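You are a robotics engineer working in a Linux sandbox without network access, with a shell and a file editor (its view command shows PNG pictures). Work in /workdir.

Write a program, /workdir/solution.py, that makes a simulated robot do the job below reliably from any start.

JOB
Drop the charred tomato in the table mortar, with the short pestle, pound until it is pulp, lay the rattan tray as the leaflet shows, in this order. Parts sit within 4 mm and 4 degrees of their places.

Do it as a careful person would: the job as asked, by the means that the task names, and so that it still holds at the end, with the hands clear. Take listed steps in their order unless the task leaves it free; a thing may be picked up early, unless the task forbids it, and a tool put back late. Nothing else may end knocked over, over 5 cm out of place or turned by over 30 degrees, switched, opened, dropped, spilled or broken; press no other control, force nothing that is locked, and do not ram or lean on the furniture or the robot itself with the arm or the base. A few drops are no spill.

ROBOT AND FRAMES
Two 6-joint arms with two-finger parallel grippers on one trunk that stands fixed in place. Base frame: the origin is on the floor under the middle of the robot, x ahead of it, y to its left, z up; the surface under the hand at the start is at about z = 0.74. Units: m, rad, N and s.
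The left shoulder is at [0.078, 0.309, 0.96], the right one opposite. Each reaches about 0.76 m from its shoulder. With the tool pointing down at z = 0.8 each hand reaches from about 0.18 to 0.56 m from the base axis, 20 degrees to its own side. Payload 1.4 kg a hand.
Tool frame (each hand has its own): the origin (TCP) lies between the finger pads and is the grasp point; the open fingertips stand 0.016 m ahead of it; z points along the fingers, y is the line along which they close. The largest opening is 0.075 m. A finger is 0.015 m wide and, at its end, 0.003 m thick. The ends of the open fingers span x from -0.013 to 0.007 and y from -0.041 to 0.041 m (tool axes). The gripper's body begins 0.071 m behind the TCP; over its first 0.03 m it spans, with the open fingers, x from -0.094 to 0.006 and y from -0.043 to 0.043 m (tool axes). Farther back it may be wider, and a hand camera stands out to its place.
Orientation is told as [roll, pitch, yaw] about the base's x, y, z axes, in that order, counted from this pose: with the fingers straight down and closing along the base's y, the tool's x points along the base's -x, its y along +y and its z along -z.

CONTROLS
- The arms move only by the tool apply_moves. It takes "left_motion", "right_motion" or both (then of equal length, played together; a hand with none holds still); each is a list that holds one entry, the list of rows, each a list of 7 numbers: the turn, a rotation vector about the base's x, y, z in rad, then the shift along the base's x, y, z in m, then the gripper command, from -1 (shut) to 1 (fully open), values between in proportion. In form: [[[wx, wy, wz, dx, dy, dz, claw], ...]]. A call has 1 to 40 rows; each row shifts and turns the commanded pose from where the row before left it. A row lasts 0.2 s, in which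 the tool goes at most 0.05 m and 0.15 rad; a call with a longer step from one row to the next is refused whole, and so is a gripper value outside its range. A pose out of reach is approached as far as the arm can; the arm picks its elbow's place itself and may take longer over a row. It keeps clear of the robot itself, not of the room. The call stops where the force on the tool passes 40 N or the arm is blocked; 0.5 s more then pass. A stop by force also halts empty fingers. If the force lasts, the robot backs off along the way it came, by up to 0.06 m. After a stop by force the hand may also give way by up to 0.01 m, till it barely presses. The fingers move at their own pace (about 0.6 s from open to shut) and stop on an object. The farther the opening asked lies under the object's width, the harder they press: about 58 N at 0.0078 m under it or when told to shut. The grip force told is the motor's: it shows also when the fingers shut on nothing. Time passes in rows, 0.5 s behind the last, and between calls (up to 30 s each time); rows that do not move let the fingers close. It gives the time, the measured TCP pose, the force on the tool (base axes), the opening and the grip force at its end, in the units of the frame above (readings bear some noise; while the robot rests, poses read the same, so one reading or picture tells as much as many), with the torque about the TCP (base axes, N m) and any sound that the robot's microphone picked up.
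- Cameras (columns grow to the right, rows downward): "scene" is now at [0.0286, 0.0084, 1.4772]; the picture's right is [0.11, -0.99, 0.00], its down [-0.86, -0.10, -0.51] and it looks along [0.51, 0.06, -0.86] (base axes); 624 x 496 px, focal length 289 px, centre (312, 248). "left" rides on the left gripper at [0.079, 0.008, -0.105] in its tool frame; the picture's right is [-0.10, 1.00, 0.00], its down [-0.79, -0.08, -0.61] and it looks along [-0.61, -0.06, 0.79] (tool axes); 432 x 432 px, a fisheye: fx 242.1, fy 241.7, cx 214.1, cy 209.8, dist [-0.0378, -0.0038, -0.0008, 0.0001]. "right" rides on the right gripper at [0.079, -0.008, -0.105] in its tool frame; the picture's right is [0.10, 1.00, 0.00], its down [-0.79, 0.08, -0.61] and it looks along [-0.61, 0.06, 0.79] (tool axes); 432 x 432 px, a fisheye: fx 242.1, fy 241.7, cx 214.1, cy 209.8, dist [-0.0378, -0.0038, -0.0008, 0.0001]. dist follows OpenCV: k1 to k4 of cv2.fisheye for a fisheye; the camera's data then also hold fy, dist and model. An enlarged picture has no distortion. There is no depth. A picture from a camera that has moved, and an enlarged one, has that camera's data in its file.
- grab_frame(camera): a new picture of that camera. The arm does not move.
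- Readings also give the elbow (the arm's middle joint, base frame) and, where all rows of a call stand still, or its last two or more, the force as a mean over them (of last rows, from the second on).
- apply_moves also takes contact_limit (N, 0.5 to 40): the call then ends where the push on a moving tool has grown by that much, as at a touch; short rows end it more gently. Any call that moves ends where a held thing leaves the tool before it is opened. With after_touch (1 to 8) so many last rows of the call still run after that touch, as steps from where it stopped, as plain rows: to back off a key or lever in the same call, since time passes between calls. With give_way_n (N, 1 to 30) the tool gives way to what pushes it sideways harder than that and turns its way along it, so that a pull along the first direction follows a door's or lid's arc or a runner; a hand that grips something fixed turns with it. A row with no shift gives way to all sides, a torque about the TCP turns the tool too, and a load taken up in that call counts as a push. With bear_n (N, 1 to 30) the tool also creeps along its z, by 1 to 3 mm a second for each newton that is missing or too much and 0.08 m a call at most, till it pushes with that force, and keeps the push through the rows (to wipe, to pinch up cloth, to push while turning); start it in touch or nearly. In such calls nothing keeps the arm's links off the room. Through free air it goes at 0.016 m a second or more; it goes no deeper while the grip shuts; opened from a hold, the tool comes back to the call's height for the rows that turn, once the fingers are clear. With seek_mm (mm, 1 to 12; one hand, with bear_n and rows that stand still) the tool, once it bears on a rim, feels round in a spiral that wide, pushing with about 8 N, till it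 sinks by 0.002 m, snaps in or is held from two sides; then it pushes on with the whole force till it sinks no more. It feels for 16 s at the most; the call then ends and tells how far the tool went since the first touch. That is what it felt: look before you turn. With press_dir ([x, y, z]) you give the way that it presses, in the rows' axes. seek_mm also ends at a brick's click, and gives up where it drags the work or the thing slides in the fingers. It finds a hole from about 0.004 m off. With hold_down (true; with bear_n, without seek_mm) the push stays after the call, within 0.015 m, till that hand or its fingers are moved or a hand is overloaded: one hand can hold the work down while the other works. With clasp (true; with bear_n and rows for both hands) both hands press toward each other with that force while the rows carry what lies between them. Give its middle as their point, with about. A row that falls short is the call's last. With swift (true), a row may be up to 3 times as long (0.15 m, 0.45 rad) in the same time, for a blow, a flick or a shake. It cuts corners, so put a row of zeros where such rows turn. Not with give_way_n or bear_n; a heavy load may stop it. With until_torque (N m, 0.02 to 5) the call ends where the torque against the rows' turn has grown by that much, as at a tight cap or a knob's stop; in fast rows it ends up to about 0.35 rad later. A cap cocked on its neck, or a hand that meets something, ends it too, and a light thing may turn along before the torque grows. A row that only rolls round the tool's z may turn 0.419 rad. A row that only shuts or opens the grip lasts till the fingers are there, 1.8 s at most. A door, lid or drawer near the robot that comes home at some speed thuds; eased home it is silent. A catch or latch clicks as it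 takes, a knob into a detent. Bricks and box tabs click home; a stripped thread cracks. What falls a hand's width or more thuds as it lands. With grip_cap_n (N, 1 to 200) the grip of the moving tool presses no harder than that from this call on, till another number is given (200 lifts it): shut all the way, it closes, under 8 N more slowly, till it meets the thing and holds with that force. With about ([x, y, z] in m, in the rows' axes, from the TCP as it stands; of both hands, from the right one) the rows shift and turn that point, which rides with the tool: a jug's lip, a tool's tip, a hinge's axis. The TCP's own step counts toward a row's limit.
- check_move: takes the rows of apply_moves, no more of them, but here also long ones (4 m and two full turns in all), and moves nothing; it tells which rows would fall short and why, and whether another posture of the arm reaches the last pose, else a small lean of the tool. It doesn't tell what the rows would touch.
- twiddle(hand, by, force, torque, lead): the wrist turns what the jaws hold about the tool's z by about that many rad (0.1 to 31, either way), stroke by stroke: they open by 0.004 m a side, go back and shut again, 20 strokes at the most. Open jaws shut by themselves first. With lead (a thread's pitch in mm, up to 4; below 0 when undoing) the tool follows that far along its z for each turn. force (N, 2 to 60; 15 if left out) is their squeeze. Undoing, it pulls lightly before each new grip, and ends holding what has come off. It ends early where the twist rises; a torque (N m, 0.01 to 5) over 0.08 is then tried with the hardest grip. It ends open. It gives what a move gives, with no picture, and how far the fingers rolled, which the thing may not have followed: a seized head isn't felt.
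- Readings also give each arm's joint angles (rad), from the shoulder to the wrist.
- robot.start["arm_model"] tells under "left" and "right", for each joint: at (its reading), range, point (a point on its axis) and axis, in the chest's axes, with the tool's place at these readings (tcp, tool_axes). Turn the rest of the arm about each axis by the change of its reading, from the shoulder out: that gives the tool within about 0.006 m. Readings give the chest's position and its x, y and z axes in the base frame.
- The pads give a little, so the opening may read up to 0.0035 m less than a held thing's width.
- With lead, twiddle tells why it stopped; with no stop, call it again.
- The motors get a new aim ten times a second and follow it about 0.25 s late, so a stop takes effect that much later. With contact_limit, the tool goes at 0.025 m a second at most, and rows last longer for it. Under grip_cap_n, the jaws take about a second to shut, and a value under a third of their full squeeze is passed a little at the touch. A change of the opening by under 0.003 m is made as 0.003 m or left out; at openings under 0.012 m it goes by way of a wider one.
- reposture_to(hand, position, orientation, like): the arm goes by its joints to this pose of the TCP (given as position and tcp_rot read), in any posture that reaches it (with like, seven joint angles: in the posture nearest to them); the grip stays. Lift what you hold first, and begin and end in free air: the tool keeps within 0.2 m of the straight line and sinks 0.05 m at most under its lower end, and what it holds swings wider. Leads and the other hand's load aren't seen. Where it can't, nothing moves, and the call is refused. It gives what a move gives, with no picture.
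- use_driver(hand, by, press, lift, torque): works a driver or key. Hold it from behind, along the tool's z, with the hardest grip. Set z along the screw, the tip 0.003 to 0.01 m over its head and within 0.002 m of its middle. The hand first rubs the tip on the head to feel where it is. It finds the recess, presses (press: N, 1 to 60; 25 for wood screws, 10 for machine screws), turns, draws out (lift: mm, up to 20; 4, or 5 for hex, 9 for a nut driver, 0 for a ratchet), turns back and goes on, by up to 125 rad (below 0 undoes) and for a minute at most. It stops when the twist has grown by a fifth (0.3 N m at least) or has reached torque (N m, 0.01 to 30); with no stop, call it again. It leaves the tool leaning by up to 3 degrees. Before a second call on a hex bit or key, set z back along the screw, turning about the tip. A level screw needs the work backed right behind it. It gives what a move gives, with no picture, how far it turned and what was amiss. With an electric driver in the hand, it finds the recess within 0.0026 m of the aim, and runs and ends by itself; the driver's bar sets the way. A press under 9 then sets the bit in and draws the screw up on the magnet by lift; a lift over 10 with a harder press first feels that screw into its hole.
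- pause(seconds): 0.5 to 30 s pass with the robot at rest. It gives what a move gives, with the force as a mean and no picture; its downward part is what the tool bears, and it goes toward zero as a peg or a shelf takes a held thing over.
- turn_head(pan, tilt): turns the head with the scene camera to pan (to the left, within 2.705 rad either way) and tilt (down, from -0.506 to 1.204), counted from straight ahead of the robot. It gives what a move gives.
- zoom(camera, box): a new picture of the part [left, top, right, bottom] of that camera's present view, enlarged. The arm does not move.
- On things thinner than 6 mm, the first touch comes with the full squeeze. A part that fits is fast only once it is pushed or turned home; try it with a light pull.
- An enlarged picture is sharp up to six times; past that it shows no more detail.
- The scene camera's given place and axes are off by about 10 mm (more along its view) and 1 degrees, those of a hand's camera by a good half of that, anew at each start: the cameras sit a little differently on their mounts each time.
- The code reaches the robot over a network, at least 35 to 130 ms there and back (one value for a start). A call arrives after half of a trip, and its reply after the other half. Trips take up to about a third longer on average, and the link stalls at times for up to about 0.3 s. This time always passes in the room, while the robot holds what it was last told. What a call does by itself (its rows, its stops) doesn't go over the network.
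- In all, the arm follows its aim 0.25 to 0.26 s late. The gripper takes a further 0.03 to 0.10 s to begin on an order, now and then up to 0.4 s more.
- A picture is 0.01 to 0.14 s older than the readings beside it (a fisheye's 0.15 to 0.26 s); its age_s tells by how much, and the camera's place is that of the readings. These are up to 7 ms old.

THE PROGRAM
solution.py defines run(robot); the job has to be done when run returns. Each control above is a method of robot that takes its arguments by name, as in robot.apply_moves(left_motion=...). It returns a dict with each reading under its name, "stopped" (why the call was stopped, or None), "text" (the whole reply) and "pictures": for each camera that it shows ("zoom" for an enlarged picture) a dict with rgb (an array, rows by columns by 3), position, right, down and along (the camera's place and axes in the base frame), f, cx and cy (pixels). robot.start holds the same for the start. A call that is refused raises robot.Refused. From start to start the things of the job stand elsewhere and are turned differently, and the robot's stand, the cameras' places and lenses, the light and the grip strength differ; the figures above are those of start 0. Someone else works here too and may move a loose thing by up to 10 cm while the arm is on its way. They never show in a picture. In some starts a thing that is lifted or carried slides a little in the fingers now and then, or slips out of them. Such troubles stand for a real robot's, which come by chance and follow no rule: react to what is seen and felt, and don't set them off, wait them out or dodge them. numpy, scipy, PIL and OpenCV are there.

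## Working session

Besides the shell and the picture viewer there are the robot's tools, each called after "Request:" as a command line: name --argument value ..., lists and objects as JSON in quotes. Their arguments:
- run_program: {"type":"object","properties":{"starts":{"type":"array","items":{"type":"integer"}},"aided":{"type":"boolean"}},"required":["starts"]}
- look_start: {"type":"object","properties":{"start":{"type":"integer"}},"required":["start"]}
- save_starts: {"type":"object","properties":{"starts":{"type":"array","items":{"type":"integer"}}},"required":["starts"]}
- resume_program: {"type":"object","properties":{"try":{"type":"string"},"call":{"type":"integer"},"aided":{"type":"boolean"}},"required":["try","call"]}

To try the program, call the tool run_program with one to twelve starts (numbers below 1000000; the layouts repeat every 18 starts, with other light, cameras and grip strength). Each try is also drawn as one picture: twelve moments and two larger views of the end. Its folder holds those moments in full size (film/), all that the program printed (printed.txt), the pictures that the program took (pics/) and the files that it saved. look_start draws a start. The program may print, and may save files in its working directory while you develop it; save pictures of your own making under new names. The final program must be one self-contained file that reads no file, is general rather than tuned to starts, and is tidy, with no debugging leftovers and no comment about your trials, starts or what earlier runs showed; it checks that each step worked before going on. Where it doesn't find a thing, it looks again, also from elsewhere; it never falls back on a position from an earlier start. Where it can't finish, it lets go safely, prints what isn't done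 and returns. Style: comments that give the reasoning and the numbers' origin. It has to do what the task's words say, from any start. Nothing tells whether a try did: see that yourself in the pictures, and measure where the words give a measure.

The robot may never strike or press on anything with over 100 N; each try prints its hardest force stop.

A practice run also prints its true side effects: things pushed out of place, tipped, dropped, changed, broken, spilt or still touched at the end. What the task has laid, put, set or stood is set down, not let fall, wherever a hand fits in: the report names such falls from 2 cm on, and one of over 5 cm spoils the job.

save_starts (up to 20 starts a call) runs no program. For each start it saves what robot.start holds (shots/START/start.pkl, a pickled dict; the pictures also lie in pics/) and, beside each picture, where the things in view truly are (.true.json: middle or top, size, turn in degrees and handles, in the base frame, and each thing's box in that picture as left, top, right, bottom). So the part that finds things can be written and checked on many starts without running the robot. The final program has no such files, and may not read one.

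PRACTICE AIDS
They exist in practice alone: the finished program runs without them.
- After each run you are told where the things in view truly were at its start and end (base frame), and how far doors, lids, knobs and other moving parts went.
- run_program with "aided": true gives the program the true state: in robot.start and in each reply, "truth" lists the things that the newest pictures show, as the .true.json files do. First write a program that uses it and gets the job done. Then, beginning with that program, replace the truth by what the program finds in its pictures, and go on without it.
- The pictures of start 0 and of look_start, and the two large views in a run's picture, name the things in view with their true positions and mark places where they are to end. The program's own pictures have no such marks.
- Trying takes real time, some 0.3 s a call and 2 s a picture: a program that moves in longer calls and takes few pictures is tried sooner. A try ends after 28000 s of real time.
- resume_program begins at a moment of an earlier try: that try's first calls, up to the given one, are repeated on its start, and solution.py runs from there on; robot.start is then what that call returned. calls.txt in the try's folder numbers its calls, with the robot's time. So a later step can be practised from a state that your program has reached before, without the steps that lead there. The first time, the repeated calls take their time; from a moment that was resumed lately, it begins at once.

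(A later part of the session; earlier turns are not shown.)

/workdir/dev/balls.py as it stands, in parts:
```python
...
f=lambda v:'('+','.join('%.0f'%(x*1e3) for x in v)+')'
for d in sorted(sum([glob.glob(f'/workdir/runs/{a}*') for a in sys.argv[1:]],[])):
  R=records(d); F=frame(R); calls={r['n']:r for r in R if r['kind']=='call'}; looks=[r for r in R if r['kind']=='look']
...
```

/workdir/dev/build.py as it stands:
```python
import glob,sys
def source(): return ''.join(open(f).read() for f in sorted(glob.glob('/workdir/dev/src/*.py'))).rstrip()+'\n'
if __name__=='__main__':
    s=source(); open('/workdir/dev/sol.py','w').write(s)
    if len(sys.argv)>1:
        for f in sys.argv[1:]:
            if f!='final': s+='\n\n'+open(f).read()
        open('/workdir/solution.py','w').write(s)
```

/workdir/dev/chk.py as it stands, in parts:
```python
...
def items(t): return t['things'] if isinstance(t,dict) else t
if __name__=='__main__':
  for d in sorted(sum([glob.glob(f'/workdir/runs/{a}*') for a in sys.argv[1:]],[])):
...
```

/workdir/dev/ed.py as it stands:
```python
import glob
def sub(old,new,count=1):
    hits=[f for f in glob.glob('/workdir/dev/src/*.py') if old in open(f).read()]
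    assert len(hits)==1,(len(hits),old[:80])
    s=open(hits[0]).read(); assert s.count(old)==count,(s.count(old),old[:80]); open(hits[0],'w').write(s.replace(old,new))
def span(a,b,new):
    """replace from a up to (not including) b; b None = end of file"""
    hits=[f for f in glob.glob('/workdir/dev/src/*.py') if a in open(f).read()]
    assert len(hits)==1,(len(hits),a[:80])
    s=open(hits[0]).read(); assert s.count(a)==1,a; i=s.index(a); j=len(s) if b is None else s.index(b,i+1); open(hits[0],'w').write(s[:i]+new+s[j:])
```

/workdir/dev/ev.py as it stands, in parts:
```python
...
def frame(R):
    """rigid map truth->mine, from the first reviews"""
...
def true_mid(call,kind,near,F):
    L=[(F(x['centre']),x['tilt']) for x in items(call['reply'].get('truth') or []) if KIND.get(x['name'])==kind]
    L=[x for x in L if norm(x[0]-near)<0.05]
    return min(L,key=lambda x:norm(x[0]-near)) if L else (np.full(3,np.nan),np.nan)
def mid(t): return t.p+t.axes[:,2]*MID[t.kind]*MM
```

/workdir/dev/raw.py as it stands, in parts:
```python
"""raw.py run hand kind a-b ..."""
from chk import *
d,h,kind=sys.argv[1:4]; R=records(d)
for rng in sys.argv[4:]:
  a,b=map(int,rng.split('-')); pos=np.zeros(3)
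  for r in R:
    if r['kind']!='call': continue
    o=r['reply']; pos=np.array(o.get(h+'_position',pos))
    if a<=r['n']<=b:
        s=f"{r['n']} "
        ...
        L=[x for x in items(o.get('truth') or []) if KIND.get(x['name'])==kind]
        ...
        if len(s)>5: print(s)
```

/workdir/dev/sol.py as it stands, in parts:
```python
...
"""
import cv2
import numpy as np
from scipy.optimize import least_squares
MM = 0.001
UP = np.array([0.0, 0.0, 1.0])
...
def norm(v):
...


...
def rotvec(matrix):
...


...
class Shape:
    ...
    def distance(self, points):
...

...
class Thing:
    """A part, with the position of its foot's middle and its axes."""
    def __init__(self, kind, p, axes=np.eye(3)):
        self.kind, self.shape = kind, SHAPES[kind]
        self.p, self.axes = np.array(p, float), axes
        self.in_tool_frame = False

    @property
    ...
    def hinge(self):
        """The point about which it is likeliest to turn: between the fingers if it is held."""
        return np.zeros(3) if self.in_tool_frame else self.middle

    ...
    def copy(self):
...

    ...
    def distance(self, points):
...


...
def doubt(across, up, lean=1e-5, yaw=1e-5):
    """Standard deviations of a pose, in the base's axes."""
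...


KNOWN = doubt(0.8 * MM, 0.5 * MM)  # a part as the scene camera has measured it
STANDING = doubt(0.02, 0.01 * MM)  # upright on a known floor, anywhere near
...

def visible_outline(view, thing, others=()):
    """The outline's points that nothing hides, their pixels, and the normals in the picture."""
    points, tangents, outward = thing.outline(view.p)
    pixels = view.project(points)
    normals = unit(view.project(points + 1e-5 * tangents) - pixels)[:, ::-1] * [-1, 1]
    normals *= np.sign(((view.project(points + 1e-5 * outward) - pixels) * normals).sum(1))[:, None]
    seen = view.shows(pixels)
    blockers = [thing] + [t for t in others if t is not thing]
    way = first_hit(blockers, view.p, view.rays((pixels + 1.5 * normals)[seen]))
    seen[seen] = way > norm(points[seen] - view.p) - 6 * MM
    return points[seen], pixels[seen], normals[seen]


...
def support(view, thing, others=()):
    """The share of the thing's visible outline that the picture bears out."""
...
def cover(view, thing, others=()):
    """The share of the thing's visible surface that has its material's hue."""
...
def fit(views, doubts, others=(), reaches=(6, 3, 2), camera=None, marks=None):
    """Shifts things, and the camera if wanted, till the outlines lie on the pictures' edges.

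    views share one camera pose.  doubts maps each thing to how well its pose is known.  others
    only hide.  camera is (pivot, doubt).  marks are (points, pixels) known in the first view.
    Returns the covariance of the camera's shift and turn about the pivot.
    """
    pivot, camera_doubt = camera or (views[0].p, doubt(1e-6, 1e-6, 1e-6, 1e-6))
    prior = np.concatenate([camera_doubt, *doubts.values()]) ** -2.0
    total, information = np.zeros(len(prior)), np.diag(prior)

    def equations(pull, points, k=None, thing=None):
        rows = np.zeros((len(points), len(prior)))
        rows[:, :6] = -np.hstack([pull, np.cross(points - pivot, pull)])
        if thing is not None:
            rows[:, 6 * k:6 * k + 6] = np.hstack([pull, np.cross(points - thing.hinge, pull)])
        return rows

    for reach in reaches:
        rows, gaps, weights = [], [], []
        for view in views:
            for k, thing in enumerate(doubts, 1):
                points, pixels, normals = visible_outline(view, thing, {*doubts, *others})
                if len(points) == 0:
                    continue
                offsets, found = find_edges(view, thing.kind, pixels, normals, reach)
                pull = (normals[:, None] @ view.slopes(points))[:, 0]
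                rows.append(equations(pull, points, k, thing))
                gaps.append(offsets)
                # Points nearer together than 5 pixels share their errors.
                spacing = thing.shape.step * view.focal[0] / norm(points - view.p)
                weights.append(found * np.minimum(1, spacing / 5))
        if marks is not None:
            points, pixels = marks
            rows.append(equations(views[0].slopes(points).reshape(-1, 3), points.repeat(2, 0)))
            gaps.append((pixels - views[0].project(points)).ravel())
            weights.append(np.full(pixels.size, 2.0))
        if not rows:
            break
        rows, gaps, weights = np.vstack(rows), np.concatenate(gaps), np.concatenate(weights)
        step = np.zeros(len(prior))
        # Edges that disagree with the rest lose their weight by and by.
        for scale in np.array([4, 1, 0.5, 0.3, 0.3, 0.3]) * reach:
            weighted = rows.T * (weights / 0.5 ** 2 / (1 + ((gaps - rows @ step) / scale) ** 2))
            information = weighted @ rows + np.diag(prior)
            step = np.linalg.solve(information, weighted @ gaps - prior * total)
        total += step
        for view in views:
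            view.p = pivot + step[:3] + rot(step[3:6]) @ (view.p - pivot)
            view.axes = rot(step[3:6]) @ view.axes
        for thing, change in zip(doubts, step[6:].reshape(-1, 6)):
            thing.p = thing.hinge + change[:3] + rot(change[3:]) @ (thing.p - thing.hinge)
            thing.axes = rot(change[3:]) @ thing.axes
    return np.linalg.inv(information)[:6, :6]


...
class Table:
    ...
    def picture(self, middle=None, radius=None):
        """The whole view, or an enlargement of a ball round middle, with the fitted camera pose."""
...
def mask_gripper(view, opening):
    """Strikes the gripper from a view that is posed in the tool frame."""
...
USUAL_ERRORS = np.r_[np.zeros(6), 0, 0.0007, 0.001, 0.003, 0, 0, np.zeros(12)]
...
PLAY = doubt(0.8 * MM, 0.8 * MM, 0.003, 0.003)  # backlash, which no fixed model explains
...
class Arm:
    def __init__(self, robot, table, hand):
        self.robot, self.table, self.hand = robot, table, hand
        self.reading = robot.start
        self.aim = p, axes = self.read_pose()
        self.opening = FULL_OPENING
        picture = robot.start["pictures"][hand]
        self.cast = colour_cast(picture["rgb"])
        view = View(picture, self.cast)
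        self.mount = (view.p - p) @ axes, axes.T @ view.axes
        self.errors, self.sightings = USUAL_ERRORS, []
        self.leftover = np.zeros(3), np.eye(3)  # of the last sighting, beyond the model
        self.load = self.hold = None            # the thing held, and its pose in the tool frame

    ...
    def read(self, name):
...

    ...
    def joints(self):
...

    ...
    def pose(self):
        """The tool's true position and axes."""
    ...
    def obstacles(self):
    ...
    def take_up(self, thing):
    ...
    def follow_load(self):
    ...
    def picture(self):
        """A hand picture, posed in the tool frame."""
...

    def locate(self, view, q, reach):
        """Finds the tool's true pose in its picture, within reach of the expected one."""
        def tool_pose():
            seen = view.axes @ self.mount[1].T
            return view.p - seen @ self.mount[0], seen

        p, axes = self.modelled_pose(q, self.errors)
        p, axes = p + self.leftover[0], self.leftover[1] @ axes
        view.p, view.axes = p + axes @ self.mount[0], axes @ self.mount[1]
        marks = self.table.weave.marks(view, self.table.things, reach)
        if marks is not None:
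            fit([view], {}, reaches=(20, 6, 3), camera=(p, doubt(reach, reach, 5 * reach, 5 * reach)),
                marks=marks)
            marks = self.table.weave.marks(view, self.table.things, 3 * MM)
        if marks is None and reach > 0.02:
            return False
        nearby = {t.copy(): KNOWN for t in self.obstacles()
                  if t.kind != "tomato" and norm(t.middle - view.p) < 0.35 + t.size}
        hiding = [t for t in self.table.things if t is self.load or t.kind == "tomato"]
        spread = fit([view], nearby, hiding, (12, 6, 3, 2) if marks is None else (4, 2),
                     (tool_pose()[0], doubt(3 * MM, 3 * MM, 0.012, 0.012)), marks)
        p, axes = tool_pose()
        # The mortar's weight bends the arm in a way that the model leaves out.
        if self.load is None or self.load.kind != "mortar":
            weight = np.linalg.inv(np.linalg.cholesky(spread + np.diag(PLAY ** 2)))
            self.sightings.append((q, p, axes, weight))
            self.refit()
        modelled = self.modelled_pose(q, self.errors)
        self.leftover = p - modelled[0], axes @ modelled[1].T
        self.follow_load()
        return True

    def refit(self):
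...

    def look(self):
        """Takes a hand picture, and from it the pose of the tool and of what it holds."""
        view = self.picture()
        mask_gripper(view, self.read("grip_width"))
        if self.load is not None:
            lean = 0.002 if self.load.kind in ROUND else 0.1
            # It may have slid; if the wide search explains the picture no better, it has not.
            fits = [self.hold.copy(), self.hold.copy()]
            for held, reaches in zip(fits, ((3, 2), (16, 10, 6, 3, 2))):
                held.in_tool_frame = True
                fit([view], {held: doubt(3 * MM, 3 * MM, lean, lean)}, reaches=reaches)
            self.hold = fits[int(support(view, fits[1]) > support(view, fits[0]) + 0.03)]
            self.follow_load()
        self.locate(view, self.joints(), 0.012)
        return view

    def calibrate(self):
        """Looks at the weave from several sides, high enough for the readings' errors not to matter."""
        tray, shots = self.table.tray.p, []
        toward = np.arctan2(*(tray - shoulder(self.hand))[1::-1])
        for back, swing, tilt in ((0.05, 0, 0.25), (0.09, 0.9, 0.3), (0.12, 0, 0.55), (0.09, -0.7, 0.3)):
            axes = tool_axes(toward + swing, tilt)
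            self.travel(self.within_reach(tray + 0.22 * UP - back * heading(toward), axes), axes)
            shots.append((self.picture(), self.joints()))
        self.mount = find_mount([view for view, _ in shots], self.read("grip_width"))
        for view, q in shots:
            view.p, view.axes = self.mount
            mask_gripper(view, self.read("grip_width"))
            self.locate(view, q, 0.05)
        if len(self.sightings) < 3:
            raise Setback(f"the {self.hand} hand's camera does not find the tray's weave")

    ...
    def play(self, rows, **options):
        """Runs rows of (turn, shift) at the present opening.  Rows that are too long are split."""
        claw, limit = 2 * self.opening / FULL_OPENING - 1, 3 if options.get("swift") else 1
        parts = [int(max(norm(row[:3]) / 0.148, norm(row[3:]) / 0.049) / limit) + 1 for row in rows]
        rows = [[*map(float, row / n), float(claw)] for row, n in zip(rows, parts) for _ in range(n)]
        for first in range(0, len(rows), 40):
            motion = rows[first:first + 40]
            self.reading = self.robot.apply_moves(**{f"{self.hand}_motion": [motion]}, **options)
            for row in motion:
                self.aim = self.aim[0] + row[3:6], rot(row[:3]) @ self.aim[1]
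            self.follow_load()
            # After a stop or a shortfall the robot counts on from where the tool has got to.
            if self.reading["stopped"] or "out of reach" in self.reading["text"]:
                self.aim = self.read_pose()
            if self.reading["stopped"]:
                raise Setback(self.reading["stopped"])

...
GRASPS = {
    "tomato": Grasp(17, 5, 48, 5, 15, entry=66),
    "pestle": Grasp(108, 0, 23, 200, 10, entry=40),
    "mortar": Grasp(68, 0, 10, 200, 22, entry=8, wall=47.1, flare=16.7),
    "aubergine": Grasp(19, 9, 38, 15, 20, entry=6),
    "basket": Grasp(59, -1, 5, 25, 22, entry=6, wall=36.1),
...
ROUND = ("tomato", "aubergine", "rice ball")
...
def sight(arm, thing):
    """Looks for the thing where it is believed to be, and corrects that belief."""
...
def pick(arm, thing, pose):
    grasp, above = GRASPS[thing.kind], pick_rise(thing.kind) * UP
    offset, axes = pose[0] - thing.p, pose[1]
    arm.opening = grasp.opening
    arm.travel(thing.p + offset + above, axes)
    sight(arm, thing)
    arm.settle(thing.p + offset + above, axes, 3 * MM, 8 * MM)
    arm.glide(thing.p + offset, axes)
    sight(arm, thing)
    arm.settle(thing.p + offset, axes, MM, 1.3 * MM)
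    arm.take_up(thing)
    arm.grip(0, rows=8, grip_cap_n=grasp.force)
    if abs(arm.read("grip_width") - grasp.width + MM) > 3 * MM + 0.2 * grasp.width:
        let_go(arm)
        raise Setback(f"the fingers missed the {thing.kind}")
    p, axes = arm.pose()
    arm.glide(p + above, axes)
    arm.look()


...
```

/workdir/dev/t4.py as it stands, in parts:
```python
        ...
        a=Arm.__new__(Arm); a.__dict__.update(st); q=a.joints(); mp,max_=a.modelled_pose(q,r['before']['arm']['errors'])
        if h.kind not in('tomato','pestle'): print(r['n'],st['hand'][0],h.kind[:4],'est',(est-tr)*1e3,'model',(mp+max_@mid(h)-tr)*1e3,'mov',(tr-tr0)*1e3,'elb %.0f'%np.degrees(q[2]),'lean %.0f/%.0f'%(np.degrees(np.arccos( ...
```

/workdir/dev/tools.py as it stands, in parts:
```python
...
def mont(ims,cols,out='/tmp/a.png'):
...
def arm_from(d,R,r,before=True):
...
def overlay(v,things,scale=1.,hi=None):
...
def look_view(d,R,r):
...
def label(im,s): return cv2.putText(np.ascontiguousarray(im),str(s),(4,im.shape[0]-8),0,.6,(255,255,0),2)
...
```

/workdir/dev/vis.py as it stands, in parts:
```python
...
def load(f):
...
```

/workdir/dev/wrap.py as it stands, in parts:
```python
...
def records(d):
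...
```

```bash
cd /workdir/dev; python balls.py 010 | sed 's/-0\([,)]\)/0\1/g'; python raw.py 010_start0 right "rice ball" 325-330 | cut -c1-200;  python raw.py 010_start0 left "rice ball" 364-367 | cut -c1-200
```

```text
010_start0 401 l tilt 51 az -48 | w51 b(-1,-1,23)t3 k(0,0,-1) | w57 b(-1,-1,-2)t0 k(0,0,-1) | w44 b(-1,-1,-2)t0 k(0,0,-1) | w44 b(-1,-1,-2)t0 k(0,0,-1) | w44 b(-1,-1,-2)t0 k(0,0,-1)
010_start0 431 r tilt 39 az 47 | w51 b(-2,2,18)t0 k(1,1,-1) | w54 b(-5,1,-2)t1 k(1,1,-1) | w45 b(-5,1,-2)t0 k(0,0,-1) | w45 b(-5,1,-2)t0 k(0,0,-1) | w45 b(-5,1,-2)t0 k(0,0,-1)
010_start0 460 r tilt 15 az 32 | w51 b(1,1,24)t1 k(0,0,-1) | w57 b(0,2,-2)t0 k(1,1,-1) | w46 b(0,2,-2)t0 k(1,1,-1) | w46 b(0,2,-2)t0 k(1,1,-1) | w46 b(0,2,-2)t0 k(1,1,-1)
010_start1 325 r tilt 43 az 38 | w51 b(-1,2,23)t1 k(0,0,-1) | w56 b(-2,2,-2)t0 k(0,2,-1) | w44 b(-2,2,-2)t0 k(0,2,-1) | w44 b(-2,2,-2)t0 k(0,2,-1) | w44 b(-2,2,-2)t0 k(0,2,-1)
010_start1 360 r tilt 30 az 50 | w51 b(-2,2,17)t1 k(1,0,-1) | w54 b(-4,1,-1)t1 k(0,1,0) | w45 b(-4,1,-2)t0 k(-1,0,-1) | w45 b(-4,1,-2)t0 k(-1,0,-1) | w45 b(-4,1,-2)t0 k(-1,0,-1)
010_start1 391 r tilt 15 az 34 | w52 b(0,0,20)t0 k(0,0,-1) | w56 b(0,0,-2)t0 k(0,0,-1) | w44 b(0,0,-2)t0 k(0,0,-1) | w44 b(0,0,-2)t0 k(0,0,-1) | w44 b(0,0,-2)t0 k(0,0,-1)
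010_start3 375 r tilt 39 az 41 | w52 b(0,2,19)t0 k(0,2,0) | w54 b(-1,3,-2)t0 k(-1,3,-1) | w45 b(-1,3,-2)t0 k(-1,3,-1) | w45 b(-1,3,-2)t0 k(-1,3,-1) | w45 b(-1,3,-2)t0 k(-1,3,-1)
010_start3 503 r tilt 32 az 59 | w52 b(0,2,23)t1 k(1,0,-1) | w57 b(-1,1,-2)t1 k(0,1,-1) | w45 b(-1,1,-2)t0 k(0,1,-1) | w45 b(-1,1,-2)t0 k(0,1,-1) | w45 b(-1,1,-2)t0 k(0,1,-1)
010_start3 535 r tilt 15 az 47 | w51 b(0,2,19)t2 k(0,0,-1) | w55 b(0,2,-2)t1 k(0,1,-1) | w46 b(0,2,-2)t0 k(0,0,-1) | w46 b(0,2,-2)t0 k(0,0,-1) | w46 b(0,2,-2)t0 k(0,0,-1)
325  TRUE [0.381, -0.376, 0.767] tilt 0
326 8 rows [0. 0. 0.] open 0 -> [ 379.1 -374.4  779.2] w 51.4 f 3.2 F [-0.5, 0.5, 0.8] t 495.4   TRUE [0.381, -0.375, 0.767] tilt 0
327 5 rows [ 0.2  0.1 35.2] open 0 -> [ 375.5 -372.7  809.6] w 51.4 f 3.0 F [-0.8, 0.2, -2.0] t 497.0   TRUE [0.377, -0.374, 0.796] tilt 1
328  TRUE [0.377, -0.374, 0.796] tilt 1
329 10 rows [ 23.7 169.4  34.5] open 0 -> [ 402.5 -206.8  847.4] w 39.5 f 0.1 F [3.0, 0.5, 0.6] t 499.8 stopped in row 8 (  TRUE [0.384, -0.312, 0.767] tilt 0
330 14 rows [-136.9 -259.   130.5] open 0 -> [ 265.1 -465.2  977.4] w 0.0 f 0.0 F [-0.5, 1.3, 0.3] t 503.3   TRUE [0.384, -0.312, 0.767] tilt 0
364 8 rows [0. 0. 0.] open 0 -> [ 378.2 -317.   791.1] w 51.4 f 4.9 F [0.9, -1.0, 0.2] t 548.0   TRUE [0.384, -0.312, 0.767] tilt 0
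365 5 rows [ 0.2  1.3 35.2] open 0 -> [ 377.7 -315.2  826.2] w 35.7 f 0.1 F [-4.8, 8.4, 0.7] t 550.2 stopped in row 5 (  TRUE [0.382, -0.307, 0.767] tilt 0
366 11 rows [-10.  213.1  23. ] open 0 -> [ 369.2 -102.8  846.6] w 0.0 f 0.1 F [0.1, -1.8, -0.8] t 553.4   TRUE [0.382, -0.307, 0.767] tilt 0
367  TRUE [0.382, -0.307, 0.767] tilt 0
```

```bash
cd /workdir/dev; cp -r src src_v2; cat > rp.py <<'E'
"""replay the looks of aided runs with the present code; errors of the held thing against truth"""
from ev import *
import sol
f=lambda v:('('+','.join('%.1f'%(x*1e3) for x in v)+')')
def replay(d,verbose=False,hook=None):
    R=records(d); F=frame(R); calls={r['n']:r for r in R if r['kind']=='call'}; S={}; out=[]
    for r in R:
        if r['kind']!='look': continue
        a=arm_from(d,R,r,True); h=a.hand; n=r['n']; s=S.get(h); T=a.table
        if s:
            a.errors,a.sightings,a.leftover=s['errors'],s['sightings'],s['leftover']
            between=[calls[k] for k in range(s['n']+1,n) if h+'_motion' in calls[k]['args']]
            grips=[c for c in between if 'grip_cap_n' in c['args']]
            far=any(len(c['args'][h+'_motion'][0])>8 for c in between)
            if a.load is not None:
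                if grips and s['thing'] is not None:
                    now=a.reading; a.reading=[calls[k] for k in range(1,grips[0]['n']+int(os.environ.get('AFTER',0))) if calls[k]['name']=='apply_moves'][-1]['reply']; a.load.p,a.load.axes=s['thing'].p,s['thing'].axes; a.take_up(a.load); a.reading=now
                elif s['hold'] is not None: a.hold=s['hold']
            if far and (a.load is None or a.load.kind!='mortar') and hasattr(Arm,'check_hold'): a.leftover=np.zeros(3),np.eye(3)
            a.follow_load()
        else: grips=[]; far=True
        thing=None; p0,R0=a.pose(); note=''
        try:
            if a.load is None:
                thing=min((t for t in T.things if t.kind in GRASPS),key=lambda t:t.distance(p0-0.03*UP*far)+0.2*norm(t.p-p0))
                if norm(thing.middle-p0)>0.12: continue
                if not far and s['thing'] is not None: thing.p=s['thing'].p
                was=thing.p; sight(a,thing); note='sight '+thing.kind+f(thing.p-was)
            elif grips and hasattr(Arm,'check_hold'): a.look(fresh=True)
            else: a.look()
        except Setback as e: note='SETBACK '+str(e)
        p,ax=a.pose(); row=dict(d=d,n=n,dp=p-p0,dr=rotvec(ax@R0.T),note=note,kind=None)
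        if a.load is not None:
            tr,tilt=true_mid(calls[n],a.load.kind,mid(a.load),F); row.update(kind=a.load.kind,err=mid(a.load)-tr,lean=np.degrees(a.load.lean)-tilt,fresh=bool(grips),hand=h,ax=ax)
        out.append(row)
        if hook: hook(a,r,row)
        S[h]=dict(errors=a.errors,sightings=a.sightings,leftover=a.leftover,hold=a.hold,thing=thing,n=n)
    return out
def report(out):
    for r in out:
        if 'SETBACK' in r['note'] or norm(r['dp'])>5e-3 or norm(r['dr'])>0.022 or (r['kind'] and norm(r['err'][:2])>3.2e-3): print(r['d'][9:],r['n'],f(r['dp']),np.degrees(r['dr']).round(1),r['note'],*([r['kind'],'err',f(r['err']),'lean %.0f'%r['lean']] if r['kind'] else []))
    for k in GRASPS:
        for fresh in (True,False):
            E=np.array([np.r_[r['err']*1e3,r['lean']] for r in out if r['kind']==k and r['fresh']==fresh and norm(r['err'])<0.012])
            if len(E): print(k[:4],'lift' if fresh else 'put ',len(E),'mean',E.mean(0).round(1),'sd',E.std(0).round(1),end=' | ' if fresh else '\n')
    print('corr rms mm',np.sqrt(np.mean([r['dp']**2 for r in out],0))*1e3,'deg',np.degrees(np.sqrt(np.mean([r['dr']**2 for r in out],0))))
if __name__=='__main__':
    from multiprocessing import Pool
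    cv2.setNumThreads(1)
    D=[d[14:] for d in sorted(sum([glob.glob(f'/workdir/runs/{a}*') for a in sys.argv[1:]],[]))]
    out=sum(Pool(2).map(replay,D,1),[]); pickle.dump(out,open('/tmp/rp.pkl','wb')); report(out)
E
export OMP_NUM_THREADS=1 OPENBLAS_NUM_THREADS=1; time python rp.py 010 | tr -s ' ' | tail -9
```

```text
7 462 (0.1,0.6,-0.3) [ 0.1 0.1 -0.1] basket err (5.7,-3.3,4.8) lean -9
toma lift 6 mean [-1.3 -0.4 -0.7 -0. ] sd [0.8 0.5 0.2 0.3] | toma put 12 mean [ 0.5 -0.6 -1.2 -0.3] sd [0.9 0.7 1. 0.5]
pest lift 6 mean [ 0.6 0.1 -0.7 -0.1] sd [0.5 0.6 0.7 0.4] | pest put 29 mean [-0.1 -0.3 0. -0.3] sd [0.9 0.6 0.9 0.9]
mort lift 6 mean [-0.5 -1.3 -1.3 0.1] sd [1. 0.9 0.6 1.3] | mort put 12 mean [-2. -0.7 -1. -0.4] sd [1.2 1. 0.4 0.6]
aube lift 26 mean [ 0.5 -0.1 -1.1 -0. ] sd [1. 0.9 0.9 0.5] | aube put 52 mean [ 0.3 0.6 -0.8 -0.4] sd [1.3 2.1 1.3 1.1]
bask lift 11 mean [-0.7 -1. 1.2 -0.2] sd [1. 1.1 1.3 0.5] | bask put 45 mean [-1.2 1.3 2.4 -3.1] sd [2.6 3.1 2.2 4.3]
rice lift 10 mean [ 0.6 -0.9 -0.6 0.3] sd [1.2 1.8 1. 0.4] | rice put 18 mean [ 0.2 -0.5 0.1 -0.4] sd [0.3 0.6 0.5 0.7]
lid lift 7 mean [-1.5 0.5 -0.3 0.1] sd [1.4 0.6 1.5 0.4] | lid put 12 mean [ 1.5 -1.2 -1.6 -0.9] sd [1.4 0.6 1.3 1.1]
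corr rms mm [1.06 1.21 1.07] deg [0.39 0.47 0.35]
real	2m38.700s
user	4m10.333s
sys	0m6.509s
```

```bash
cd /workdir/dev; cat > e1.py <<'E'
from ed import *
sub('''        self.in_tool_frame = False
''','''        self.held_at = None
''')
sub('''        return np.zeros(3) if self.in_tool_frame else self.middle''','''        return self.middle if self.held_at is None else self.held_at''')
span('KNOWN = doubt(','def visible_outline','''KNOWN = doubt(0.8 * MM, 0.5 * MM, 0.02)  # as the scene camera has measured it; no shape is perfect
STANDING = doubt(0.02, 0.01 * MM)        # upright on a known floor, anywhere near
EDGE_NOISE = 0.5                         # pixels, of one edge point and of a whole outline's width


''')
span('''    pivot, camera_doubt = camera or''','''    for reach in reaches:
        rows, gaps''','''    pivot, camera_doubt = camera or (views[0].p, doubt(1e-6, 1e-6, 1e-6, 1e-6))
    # Light and background make an outline seem a little wider or narrower.  That is a seventh
    # unknown for each thing, lest it be taken for a change of distance.
    prior = np.concatenate([np.r_[d, EDGE_NOISE] for d in (camera_doubt, *doubts.values())]) ** -2.0
    total, information = np.zeros(len(prior)), np.diag(prior)

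    def equations(pull, points, k=None, thing=None):
        rows = np.zeros((len(points), len(prior)))
        rows[:, :6] = -np.hstack([pull, np.cross(points - pivot, pull)])
        if thing is not None:
            rows[:, 7 * k:7 * k + 6] = np.hstack([pull, np.cross(points - thing.hinge, pull)])
            rows[:, 7 * k + 6] = 1
        return rows

''')
sub('(weights / 0.5 ** 2 / (1','(weights / EDGE_NOISE ** 2 / (1')
sub('''        total += step
''','''        step[6::7] = 0
        total += step
''')
sub('step[6:].reshape(-1, 6)):','step.reshape(-1, 7)[1:, :6]):')
span('''        marks = self.table.weave.marks(view, self.table.things, reach)
        if marks is not None:''','''        p, axes = tool_pose()
        # The mortar''','''        if not self.calibrated:
            marks = self.table.weave.marks(view, self.table.things, 0.05)
            if marks is None:
                return
            fit([view], {}, reaches=(20, 6, 3), camera=(p, doubt(0.05, 0.05, 0.25, 0.25)), marks=marks)
        marks = self.table.weave.marks(view, self.table.things, 6 * MM)
        nearby = {t.copy(): KNOWN for t in self.obstacles()
                  if t.kind != "tomato" and norm(t.middle - view.p) < 0.35 + t.size}
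        hiding = [t for t in self.table.things if t is self.load or t.kind == "tomato"]
        spread = fit([view], nearby, hiding, (10, 5, 3, 2), (tool_pose()[0], 1.5 * PLAY), marks)
''')
sub('''    def locate(self, view, q, reach):
        """Finds the tool's true pose in its picture, within reach of the expected one."""''','''    def locate(self, view, q):
        """Finds the tool's true pose in its picture, taken at these joint readings."""''')
sub('''        self.follow_load()
        return True
''','''        self.follow_load()
''')
sub('self.locate(view, q, 0.05)','self.locate(view, q)')
sub('''        self.errors, self.sightings = USUAL_ERRORS, []
''','''        self.errors, self.sightings, self.calibrated = USUAL_ERRORS, [], False
''')
span('''    def look(self):''','''    def calibrate''','''    def look(self, fresh=False):
        """Takes a hand picture, and from it the pose of the tool and of what it holds."""
        view = self.picture()
        mask_gripper(view, self.read("grip_width"))
        self.locate(view, self.joints())
        if self.load is not None:
            self.check_hold(view, fresh)
        return view

    def check_hold(self, view, fresh):
        """Measures how the load lies in the fingers.

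        A fresh grip always shifts it a little.  Later it seldom slides, and the tray's rings can
        pass for its edge, so then a new pose has to explain the picture clearly better.
        """
        others, lean = self.obstacles(), 0.002 if self.load.kind in ROUND else 0.1
        poses = [self.load, self.load.copy(), self.load.copy()]
        for held, reaches in zip(poses[1:], ((4, 3, 2), (16, 10, 6, 3, 2))):
            held.held_at = self.pose()[0]
            fit([view], {held: doubt(1.5 * MM, 3 * MM, lean, lean)}, others, reaches)
        scores = np.array([support(view, held, others) for held in poses])
        best = poses[np.argmax(scores + [-1 if fresh else 0.2, 0.03, 0])]
        self.load.p, self.load.axes = best.p, best.axes
        self.take_up(self.load)

''')
E
python e1.py; sed -i 's/a.hold=Thing(\*st\[.hold.\]) if st\[.hold.\] else None;/a.calibrated=True; &/' tools.py; export OMP_NUM_THREADS=1 OPENBLAS_NUM_THREADS=1; time python rp.py 010 | tr -s ' ' | tail -70
```

```text
0 128 (4.9,-2.1,0.2) [ 0.1 -0.1 -0.7] mortar err (-0.6,-0.8,-1.5) lean -1
0 281 (0.7,0.0,-0.1) [-0.1 0. -0. ] basket err (2.6,-2.4,-1.5) lean -0
0 310 (-0.0,-0.6,-0.4) [ 0.1 -0.1 0.1] basket err (2.9,-1.5,-1.8) lean 0
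0 479 (-6.3,-1.7,-0.2) [-0.1 0.4 0.3] SETBACK the lid is not where it was
0 483 (0.1,-0.3,0.4) [-0.1 -0.2 -0. ] lid err (5.4,3.5,0.9) lean -1
0 485 (1.1,1.0,-0.2) [0.1 0.4 0.1] lid err (9.2,-10.4,-1.5) lean -1
0 487 (-0.4,0.4,0.6) [0. 0.2 0.1] lid err (8.4,-9.7,-1.0) lean -2
1 131 (4.8,-2.4,-2.7) [-0.8 -0.3 -0.9] mortar err (-0.5,-0.7,-2.2) lean -1
1 146 (-0.3,-1.1,-0.2) [-0. 0.3 -0.1] SETBACK the aubergine is not where it was
1 304 (-0.9,-0.7,-0.1) [ 0.1 -0. -0.2] basket err (2.5,-2.2,-2.2) lean 1
11 41 (-0.0,1.1,-0.7) [0.2 0. 0.2] tomato err (-3.4,-1.1,-0.2) lean -0
11 43 (0.5,-0.8,0.2) [ 0.2 0. -0.1] tomato err (-3.2,-0.2,-0.4) lean 0
11 45 (0.2,-0.2,0.3) [ 0. -0. 0.1] tomato err (-3.6,0.3,-0.1) lean -1
11 124 (-0.6,-0.0,-0.1) [0.1 0. 0. ] mortar err (2.8,-2.1,-3.9) lean 0
3 306 (-0.5,-0.3,-0.7) [0.2 0.4 0.1] basket err (3.2,-0.0,-2.1) lean -2
3 328 (0.5,0.8,0.5) [-0. 0.1 -0.1] basket err (3.0,-2.0,-1.9) lean -0
6 116 (0.7,-1.1,0.0) [0.2 0. 0.2] SETBACK the mortar is not where it was
6 132 (0.2,-0.5,-0.0) [ 0. -0.1 0.2] SETBACK the mortar is not where it was
6 330 (-0.4,-0.7,0.3) [-0.1 0.3 0. ] basket err (8.5,-2.1,-4.6) lean -0
6 332 (-1.1,1.8,-0.2) [0. 0. 0.1] basket err (7.3,-6.6,-7.9) lean 3
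7 121 (-2.5,0.7,0.1) [0.7 0.6 1.2] sight mortar(-3.8,2.8,0.0)
7 199 (-0.3,0.6,-0.2) [-1.3 -0.2 -0.2] sight aubergine(0.1,0.7,0.0)
7 250 (-2.5,-0.4,0.2) [ 0.2 0.5 -0.4] SETBACK the basket is not where it was
7 434 (0.9,-0.1,0.4) [-0.2 -0.1 0.2] basket err (2.3,-2.4,-0.9) lean 0
toma lift 6 mean [-1.7 -0.9 -0.4 -0.1] sd [0.9 0.3 0.3 0.3] | toma put 12 mean [-1.9 -0.9 0.1 -0.2] sd [0.8 0.7 0.4 0.6]
pest lift 6 mean [ 0.1 -0.1 0. -0.2] sd [0.3 0.3 0.5 0.5] | pest put 29 mean [ 0.3 -0.2 -0.2 -0.5] sd [0.3 0.4 0.4 0.5]
mort lift 6 mean [-0. -0.8 -1.9 -0.2] sd [1.8 1.1 1.4 1.2] | mort put 12 mean [ 0.3 -0.6 -2. -0.9] sd [1. 0.3 0.7 0.4]
aube lift 26 mean [ 0.1 -0.2 -0.5 -0.1] sd [0.9 0.7 0.8 0.3] | aube put 52 mean [ 0.2 -0.2 -0.2 -0.2] sd [1.1 0.7 1.1 1. ]
bask lift 11 mean [ 2.2 -0.8 -0.4 -0.3] sd [2.4 0.9 2.1 0.8] | bask put 46 mean [ 1.3 -1.3 -0.3 -0.4] sd [0.8 0.5 1. 0.9]
rice lift 10 mean [ 0.4 -0.5 -0.4 0.1] sd [0.8 0.9 1. 0.4] | rice put 18 mean [ 0.5 -0.3 -0.2 -0.2] sd [0.4 0.5 0.5 0.5]
lid lift 7 mean [ 0.5 0.8 -1.4 2. ] sd [2.1 1.2 1.5 4.4] | lid put 11 mean [-0. 0.1 -2.5 2.7] sd [1. 1. 2.8 3.8]
corr rms mm [0.86 0.83 0.66] deg [0.21 0.16 0.17]
real	2m24.640s
user	4m7.943s
sys	0m4.927s
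```

```bash
cd /workdir/dev; python - <<'E'
s=open('rp.py').read()
s=s.replace("        if hook: hook(a,r,row)\n","        row['things']=[(t.kind,t.p,t.axes) for t in T.things]; row['cam']=(p+ax@a.mount[0],ax@a.mount[1]); row['hi']=T.things.index(a.load or thing); row['pre']=pre\n").replace("thing=None; p0,R0","pre=a.hold and (a.hold.p,a.hold.axes); thing=None; p0,R0").replace("row=dict(d=d,","row=dict(pose=(p,ax),d=d,")
s=s.replace("def report","""def view_of(row):
    d=row['d']; R=records(d); r=[r for r in R if r['kind']=='look' and r['n']==row['n']][0]; a,v=look_view(d,R,r); v.p,v.axes=row['cam']; L=[Thing(*t) for t in row['things']]; return v,L,L[row['hi']]
def report""")
open('rp.py','w').write(s)
open('rs.py','w').write('''from rp import *
out=pickle.load(open('/tmp/rp.pkl','rb')); ims=[]; sc=float(sys.argv[1])
for a in sys.argv[3:]:
    s,n=a.split(':'); row=[r for r in out if r['d'].endswith('start'+s) and r['n']==int(n)][0]; v,L,t=view_of(row); ims.append(label(overlay(v,L,sc,t)[:int(300*sc)],f'{a} s{support(v,t,L):.2f} c{cover(v,t,L):.2f}'))
mont(ims,int(sys.argv[2]))
''')
E
export OMP_NUM_THREADS=1 OPENBLAS_NUM_THREADS=1; python rp.py 010 > /dev/null; python rs.py 1.3 3 6:330 0:477 0:479 1:146 7:250 7:121 0:308 11:124 6:116
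```

```text
Traceback (most recent call last):
  File "/workdir/dev/rs.py", line 4, in <module>
    s,n=a.split(':'); row=[r for r in out if r['d'].endswith('start'+s) and r['n']==int(n)][0]; v,L,t=view_of(row); ims.append(label(overlay(v,L,sc,t)[:int(300*sc)],f'{a} s{support(v,t,L):.2f} c{cover(v,t,L):.2f}'))
                          ~~~~~~~~~~~~~~~~~~~~~~~~~~~~~~~~~~~~~~~~~~~~~~~~~~~~~~~~~~~~~~~~~^^^
IndexError: list index out of range
```

View /tmp/a.png

```text
The path /tmp/a.png does not exist. Please provide a valid path.
```

```bash
cd /workdir/dev; awk '$1>=470 && $1<=484' ../runs/010_start0/log.txt | cut -c1-120;  awk '$1>=140 && $1<=150' ../runs/010_start1/log.txt | cut -c1-120; python rs.py 1.3 3 6:330 0:479 0:483 7:250 7:121 0:308
```

```text
474 708 review rice ball [-2.   1.8 -0. ]
474 708 DONE rice ball [-1.6  0.9 -0. ] [-4.1 -3.2  0. ] [-1.7  1.1  0. ]
474 708 PICK left lid [389.7 453.7 745. ] tilt 54
476 713   look [2.1 2.4 2.2] [-0.8  1.   0.2]
476 713   sight lid [0.7 0.1 0. ]
477 714   settle 1 [3.8 3.4 5.4] [0.  0.7 0.4] ang 0.8
479 716   look [ 0.3  0.2 -0.2] [0.  1.3 0. ]
479 716   sight lid [0.7 0.6 0. ]
480 718   settle 1 [-0.1 -1.6  0.8] [0.1 0.  0.7] ang 0.6
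480 718   gripped w 37.4 f 0.0
483 722   look [-3.4 -0.5 -0.7] [-0.6 -1.7 -0.2] held [-2.4  0.9  0.2] [-0.4 -0.5  0.3] lean 1.0
483 722  PUT [638.6  41.6 848.5]
144 215 review mortar [ 3.4  3.3 -0. ]
144 215 DONE mortar [ 2.5  2.1 -0. ]
144 215 PICK right aubergine [ 586.4 -296.4  745. ] tilt 21
146 225   look [-1.   0.4  1.9] [-0.  -0.1 -0.2]
146 225 SETBACK the aubergine is not where it was
150 230 review aubergine [-58.5  19.6  -0. ]
150 230 PICK right aubergine [ 594.5 -371.1  745. ] tilt 21
```

View /tmp/a.png

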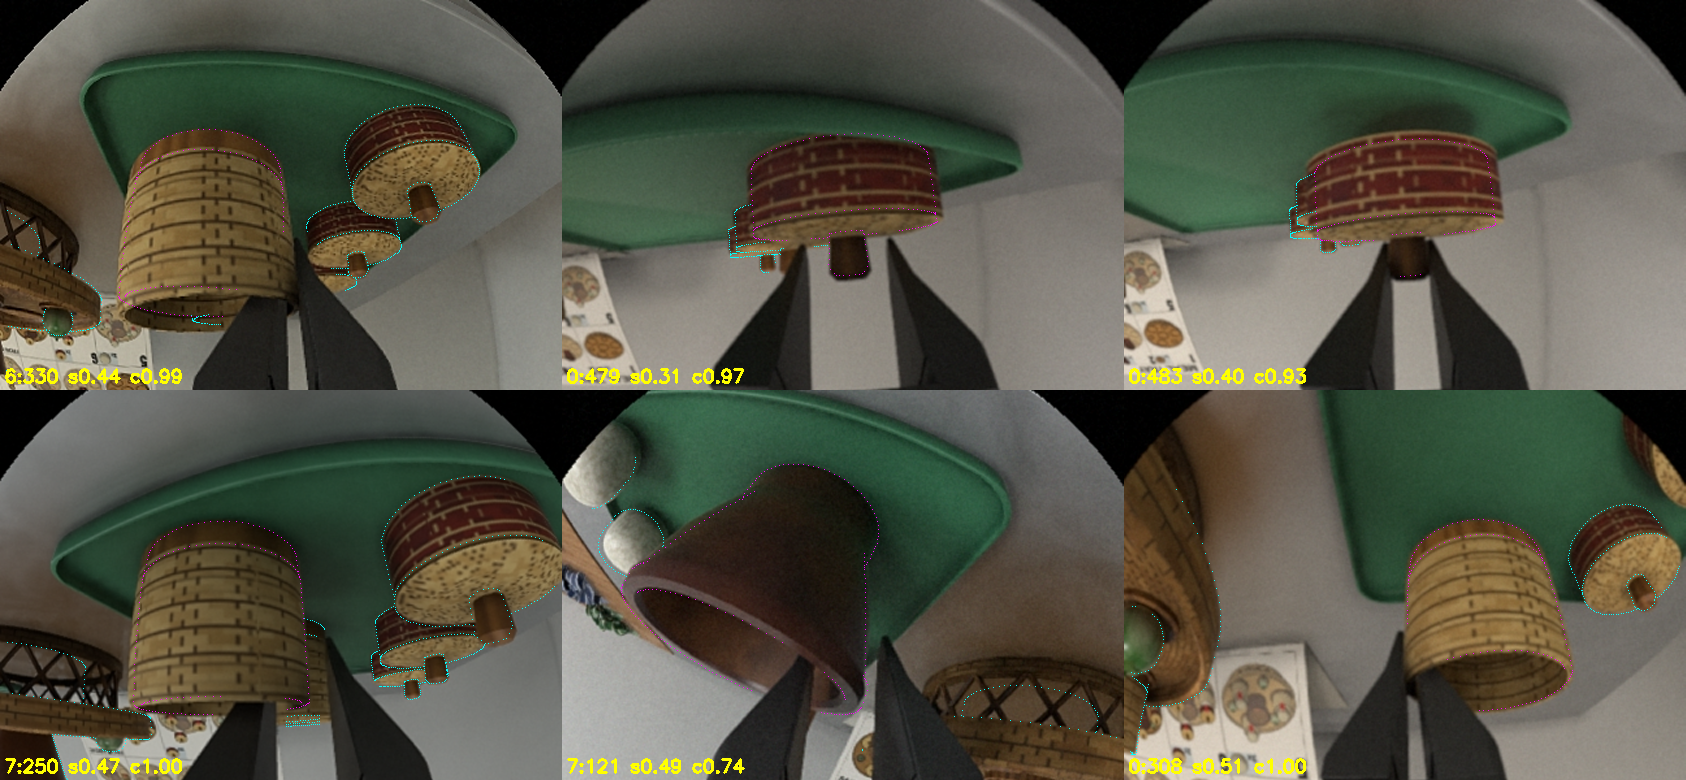

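```bash
cd /workdir/dev; cat > e1.py <<'E'
from ed import *
sub('np.r_[d, EDGE_NOISE] for d','np.r_[d, float(os.environ.get("SW",1e-3))] for d')
sub('import cv2\n','import cv2, os\n')
sub('np.minimum(1, spacing / 5)','np.minimum(1, spacing / float(os.environ.get("SP",5)))')
E
python e1.py; export OMP_NUM_THREADS=1 OPENBLAS_NUM_THREADS=1; for c in "0.001 5" "0.001 20" "0.25 20"; do set -- $c; echo "== $c"; SW=$1 SP=$2 python rp.py 010 | tr -s ' ' | grep -v "^toma\|^pest\|tomato"| cut -c1-150 | tail -22; done
```

```text
== 0.001 5
0 487 (-0.2,0.1,0.4) [-0. 0.2 0.1] lid err (3.0,-2.2,-0.5) lean -2
1 122 (-1.1,-0.5,0.6) [1.3 0. 0.3] sight mortar(-0.9,1.5,0.0)
1 131 (4.5,-1.7,-1.9) [-0.8 -0.2 -0.9] mortar err (-1.2,-0.7,-1.9) lean -1
1 146 (-0.4,-1.0,-0.2) [-0.1 0.3 -0.1] SETBACK the aubergine is not where it was
1 163 (-1.3,1.2,0.6) [ 0.3 -0.2 -0.1] aubergine err (-0.4,3.2,0.1) lean -5
11 126 (-0.3,-0.3,0.1) [-0.1 0.1 0.3] mortar err (-3.4,-0.7,-1.3) lean -0
3 152 (-0.7,-0.1,0.6) [ 0.3 0.1 -0.1] aubergine err (-3.1,1.3,2.1) lean 2
3 183 (-0.3,0.9,0.1) [ 0. 0. -0.] aubergine err (-2.3,2.7,2.7) lean 1
3 561 (1.3,2.6,-1.9) [ 0. -0.9 0.8] lid err (0.2,4.0,-10.7) lean 1
6 116 (0.3,-0.2,0.8) [0.1 0.1 0.1] SETBACK the mortar is not where it was
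6 124 (-0.6,-0.6,0.8) [-0. 0. 0.] SETBACK the mortar is not where it was
6 140 (0.8,0.6,1.1) [-0.3 0. 0. ] SETBACK the mortar is not where it was
6 332 (-1.4,2.2,0.4) [-0.2 -0.1 0.1] basket err (-19.1,18.6,18.8) lean 4
7 199 (0.1,0.8,-0.9) [-1.4 -0.2 -0.1] sight aubergine(0.1,1.3,0.0)
7 352 (-1.8,-2.6,-0.8) [-0. -0. 0.1] basket err (-4.9,6.4,4.5) lean 1
7 462 (0.0,0.5,-0.2) [ 0.1 0.1 -0.1] basket err (-4.1,2.4,2.3) lean -6
mort lift 6 mean [-0.7 -0.7 -1.4 -0.1] sd [1.3 0.6 0.7 1.3] | mort put 12 mean [-0.5 -1. -1.8 -0.7] sd [1.5 0.5 0.6 0.5]
aube lift 26 mean [ 0.2 -0.1 -0.6 -0.1] sd [0.9 0.9 0.8 0.3] | aube put 52 mean [ 0.4 0.3 -0.4 -0.2] sd [1.2 1.3 1.1 1. ]
bask lift 11 mean [-0.5 -0.8 1.3 -0.1] sd [1. 1.1 1.2 0.5] | bask put 46 mean [-0.6 0.6 1.9 -2.8] sd [1.3 1.3 1.6 2.6]
rice lift 10 mean [ 1. -1. -1. 0.1] sd [0.9 1. 1.2 0.4] | rice put 18 mean [ 0.6 -0.2 -0.2 -0.2] sd [0.7 0.8 0.8 0.5]
lid lift 7 mean [-0.7 0.4 -0.2 -0.4] sd [1.1 0.8 0.8 0.7] | lid put 13 mean [ 0.9 -0.5 -2. -0.7] sd [1.1 1.5 2.6 0.8]
corr rms mm [0.76 0.85 0.69] deg [0.21 0.16 0.16]
== 0.001 20
0 485 (0.7,0.7,-0.2) [0.1 0.3 0.2] lid err (3.2,-2.8,-0.5) lean -3
0 487 (-0.2,0.4,0.7) [-0.1 0.2 0. ] lid err (2.6,-2.1,-0.2) lean -2
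1 146 (-0.2,-0.9,-0.3) [-0.1 0.2 -0.1] SETBACK the aubergine is not where it was
11 126 (0.1,-0.5,-0.3) [-0.2 -0. 0.2] mortar err (-3.5,-0.2,-0.9) lean -1
3 561 (2.2,2.3,-1.0) [ 0.3 -1.1 0.4] lid err (1.1,3.9,-9.9) lean 1
6 116 (0.3,-0.3,1.0) [0.1 0.1 0.1] SETBACK the mortar is not where it was
6 132 (-0.0,-0.2,0.9) [-0. 0.1 0.1] SETBACK the mortar is not where it was
6 332 (-1.4,1.3,0.2) [ 0.3 -0.3 0.2] basket err (-17.4,16.3,11.5) lean 4
7 462 (0.1,0.5,-0.2) [ 0.1 0.1 -0.1] basket err (-4.1,2.4,2.3) lean -6
mort lift 6 mean [ 0.2 -1.2 -1.7 -0.4] sd [0.9 0.5 0.6 1.1] | mort put 12 mean [-0.5 -0.9 -1.7 -0.8] sd [1.3 0.5 0.4 0.4]
aube lift 26 mean [ 0.2 -0.3 -0.5 -0.1] sd [0.8 0.7 0.6 0.3] | aube put 52 mean [ 0.4 -0.2 -0.4 -0.4] sd [0.9 0.8 0.7 0.9]
bask lift 11 mean [-0.3 -0.5 1. -0.2] sd [0.7 0.7 1. 0.5] | bask put 46 mean [-0.6 0.4 1.9 -3. ] sd [1.2 1. 1.5 2.6]
rice lift 10 mean [ 1.3 -0.6 -1. 0.1] sd [0.9 0.7 1.2 0.4] | rice put 18 mean [ 0.7 -0.2 -0.3 -0.3] sd [0.7 0.8 0.7 0.5]
lid lift 7 mean [-0.3 0.4 -0.1 -0.4] sd [1.1 0.8 0.7 0.7] | lid put 13 mean [ 0.9 -0.6 -1.9 -0.7] sd [0.9 1.5 2.4 0.9]
corr rms mm [0.62 0.77 0.58] deg [0.14 0.12 0.12]
== 0.25 20
0 479 (-0.8,0.3,-1.6) [-0. 0.2 0.1] SETBACK the lid is not where it was
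0 485 (0.6,0.6,-0.3) [0.1 0.3 0.2] lid err (3.6,-3.1,-0.7) lean -3
0 487 (-0.2,0.4,0.7) [-0.1 0.2 0. ] lid err (3.0,-2.4,-0.3) lean -2
1 146 (-0.3,-1.0,-0.3) [-0.1 0.2 -0.1] SETBACK the aubergine is not where it was
3 561 (2.8,1.7,-1.3) [ 0.2 -1.1 0.4] lid err (1.7,3.4,-10.1) lean 1
6 116 (0.3,-0.6,0.8) [0.1 0.1 0.1] SETBACK the mortar is not where it was
6 132 (0.0,-0.4,0.7) [0. 0.1 0.1] SETBACK the mortar is not where it was
6 332 (-1.4,1.5,0.2) [ 0.2 -0.3 0.1] basket err (-17.1,15.8,11.6) lean 3
6 334 (0.4,-0.7,0.7) [-0.1 -0. 0.1] basket err (12.7,7.9,41.6) lean 22
mort lift 6 mean [ 0.5 -1.2 -1.9 -0.4] sd [0.8 0.4 0.7 1.1] | mort put 12 mean [ 0.2 -0.9 -1.9 -0.9] sd [0.7 0.5 0.4 0.4]
aube lift 26 mean [ 0.1 -0.3 -0.5 -0.1] sd [0.8 0.7 0.6 0.3] | aube put 52 mean [ 0.3 -0.3 -0.3 -0.4] sd [0.8 0.7 0.6 0.9]
bask lift 11 mean [ 0.1 -0.4 0.8 -0.3] sd [0.7 0.6 1. 0.4] | bask put 46 mean [ 0.4 -0.6 0.2 -0.4] sd [0.6 0.5 0.8 0.8]
rice lift 10 mean [ 1.1 -0.5 -0.9 0.1] sd [0.8 0.6 1.1 0.4] | rice put 18 mean [ 0.7 -0.2 -0.3 -0.2] sd [0.5 0.5 0.6 0.5]
lid lift 7 mean [-0.1 0.5 -0.3 -0.5] sd [1. 0.8 0.6 0.6] | lid put 13 mean [ 0.9 -0.6 -1.9 -0.7] sd [1.1 1.4 2.5 0.8]
corr rms mm [0.61 0.76 0.57] deg [0.13 0.12 0.12]
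```

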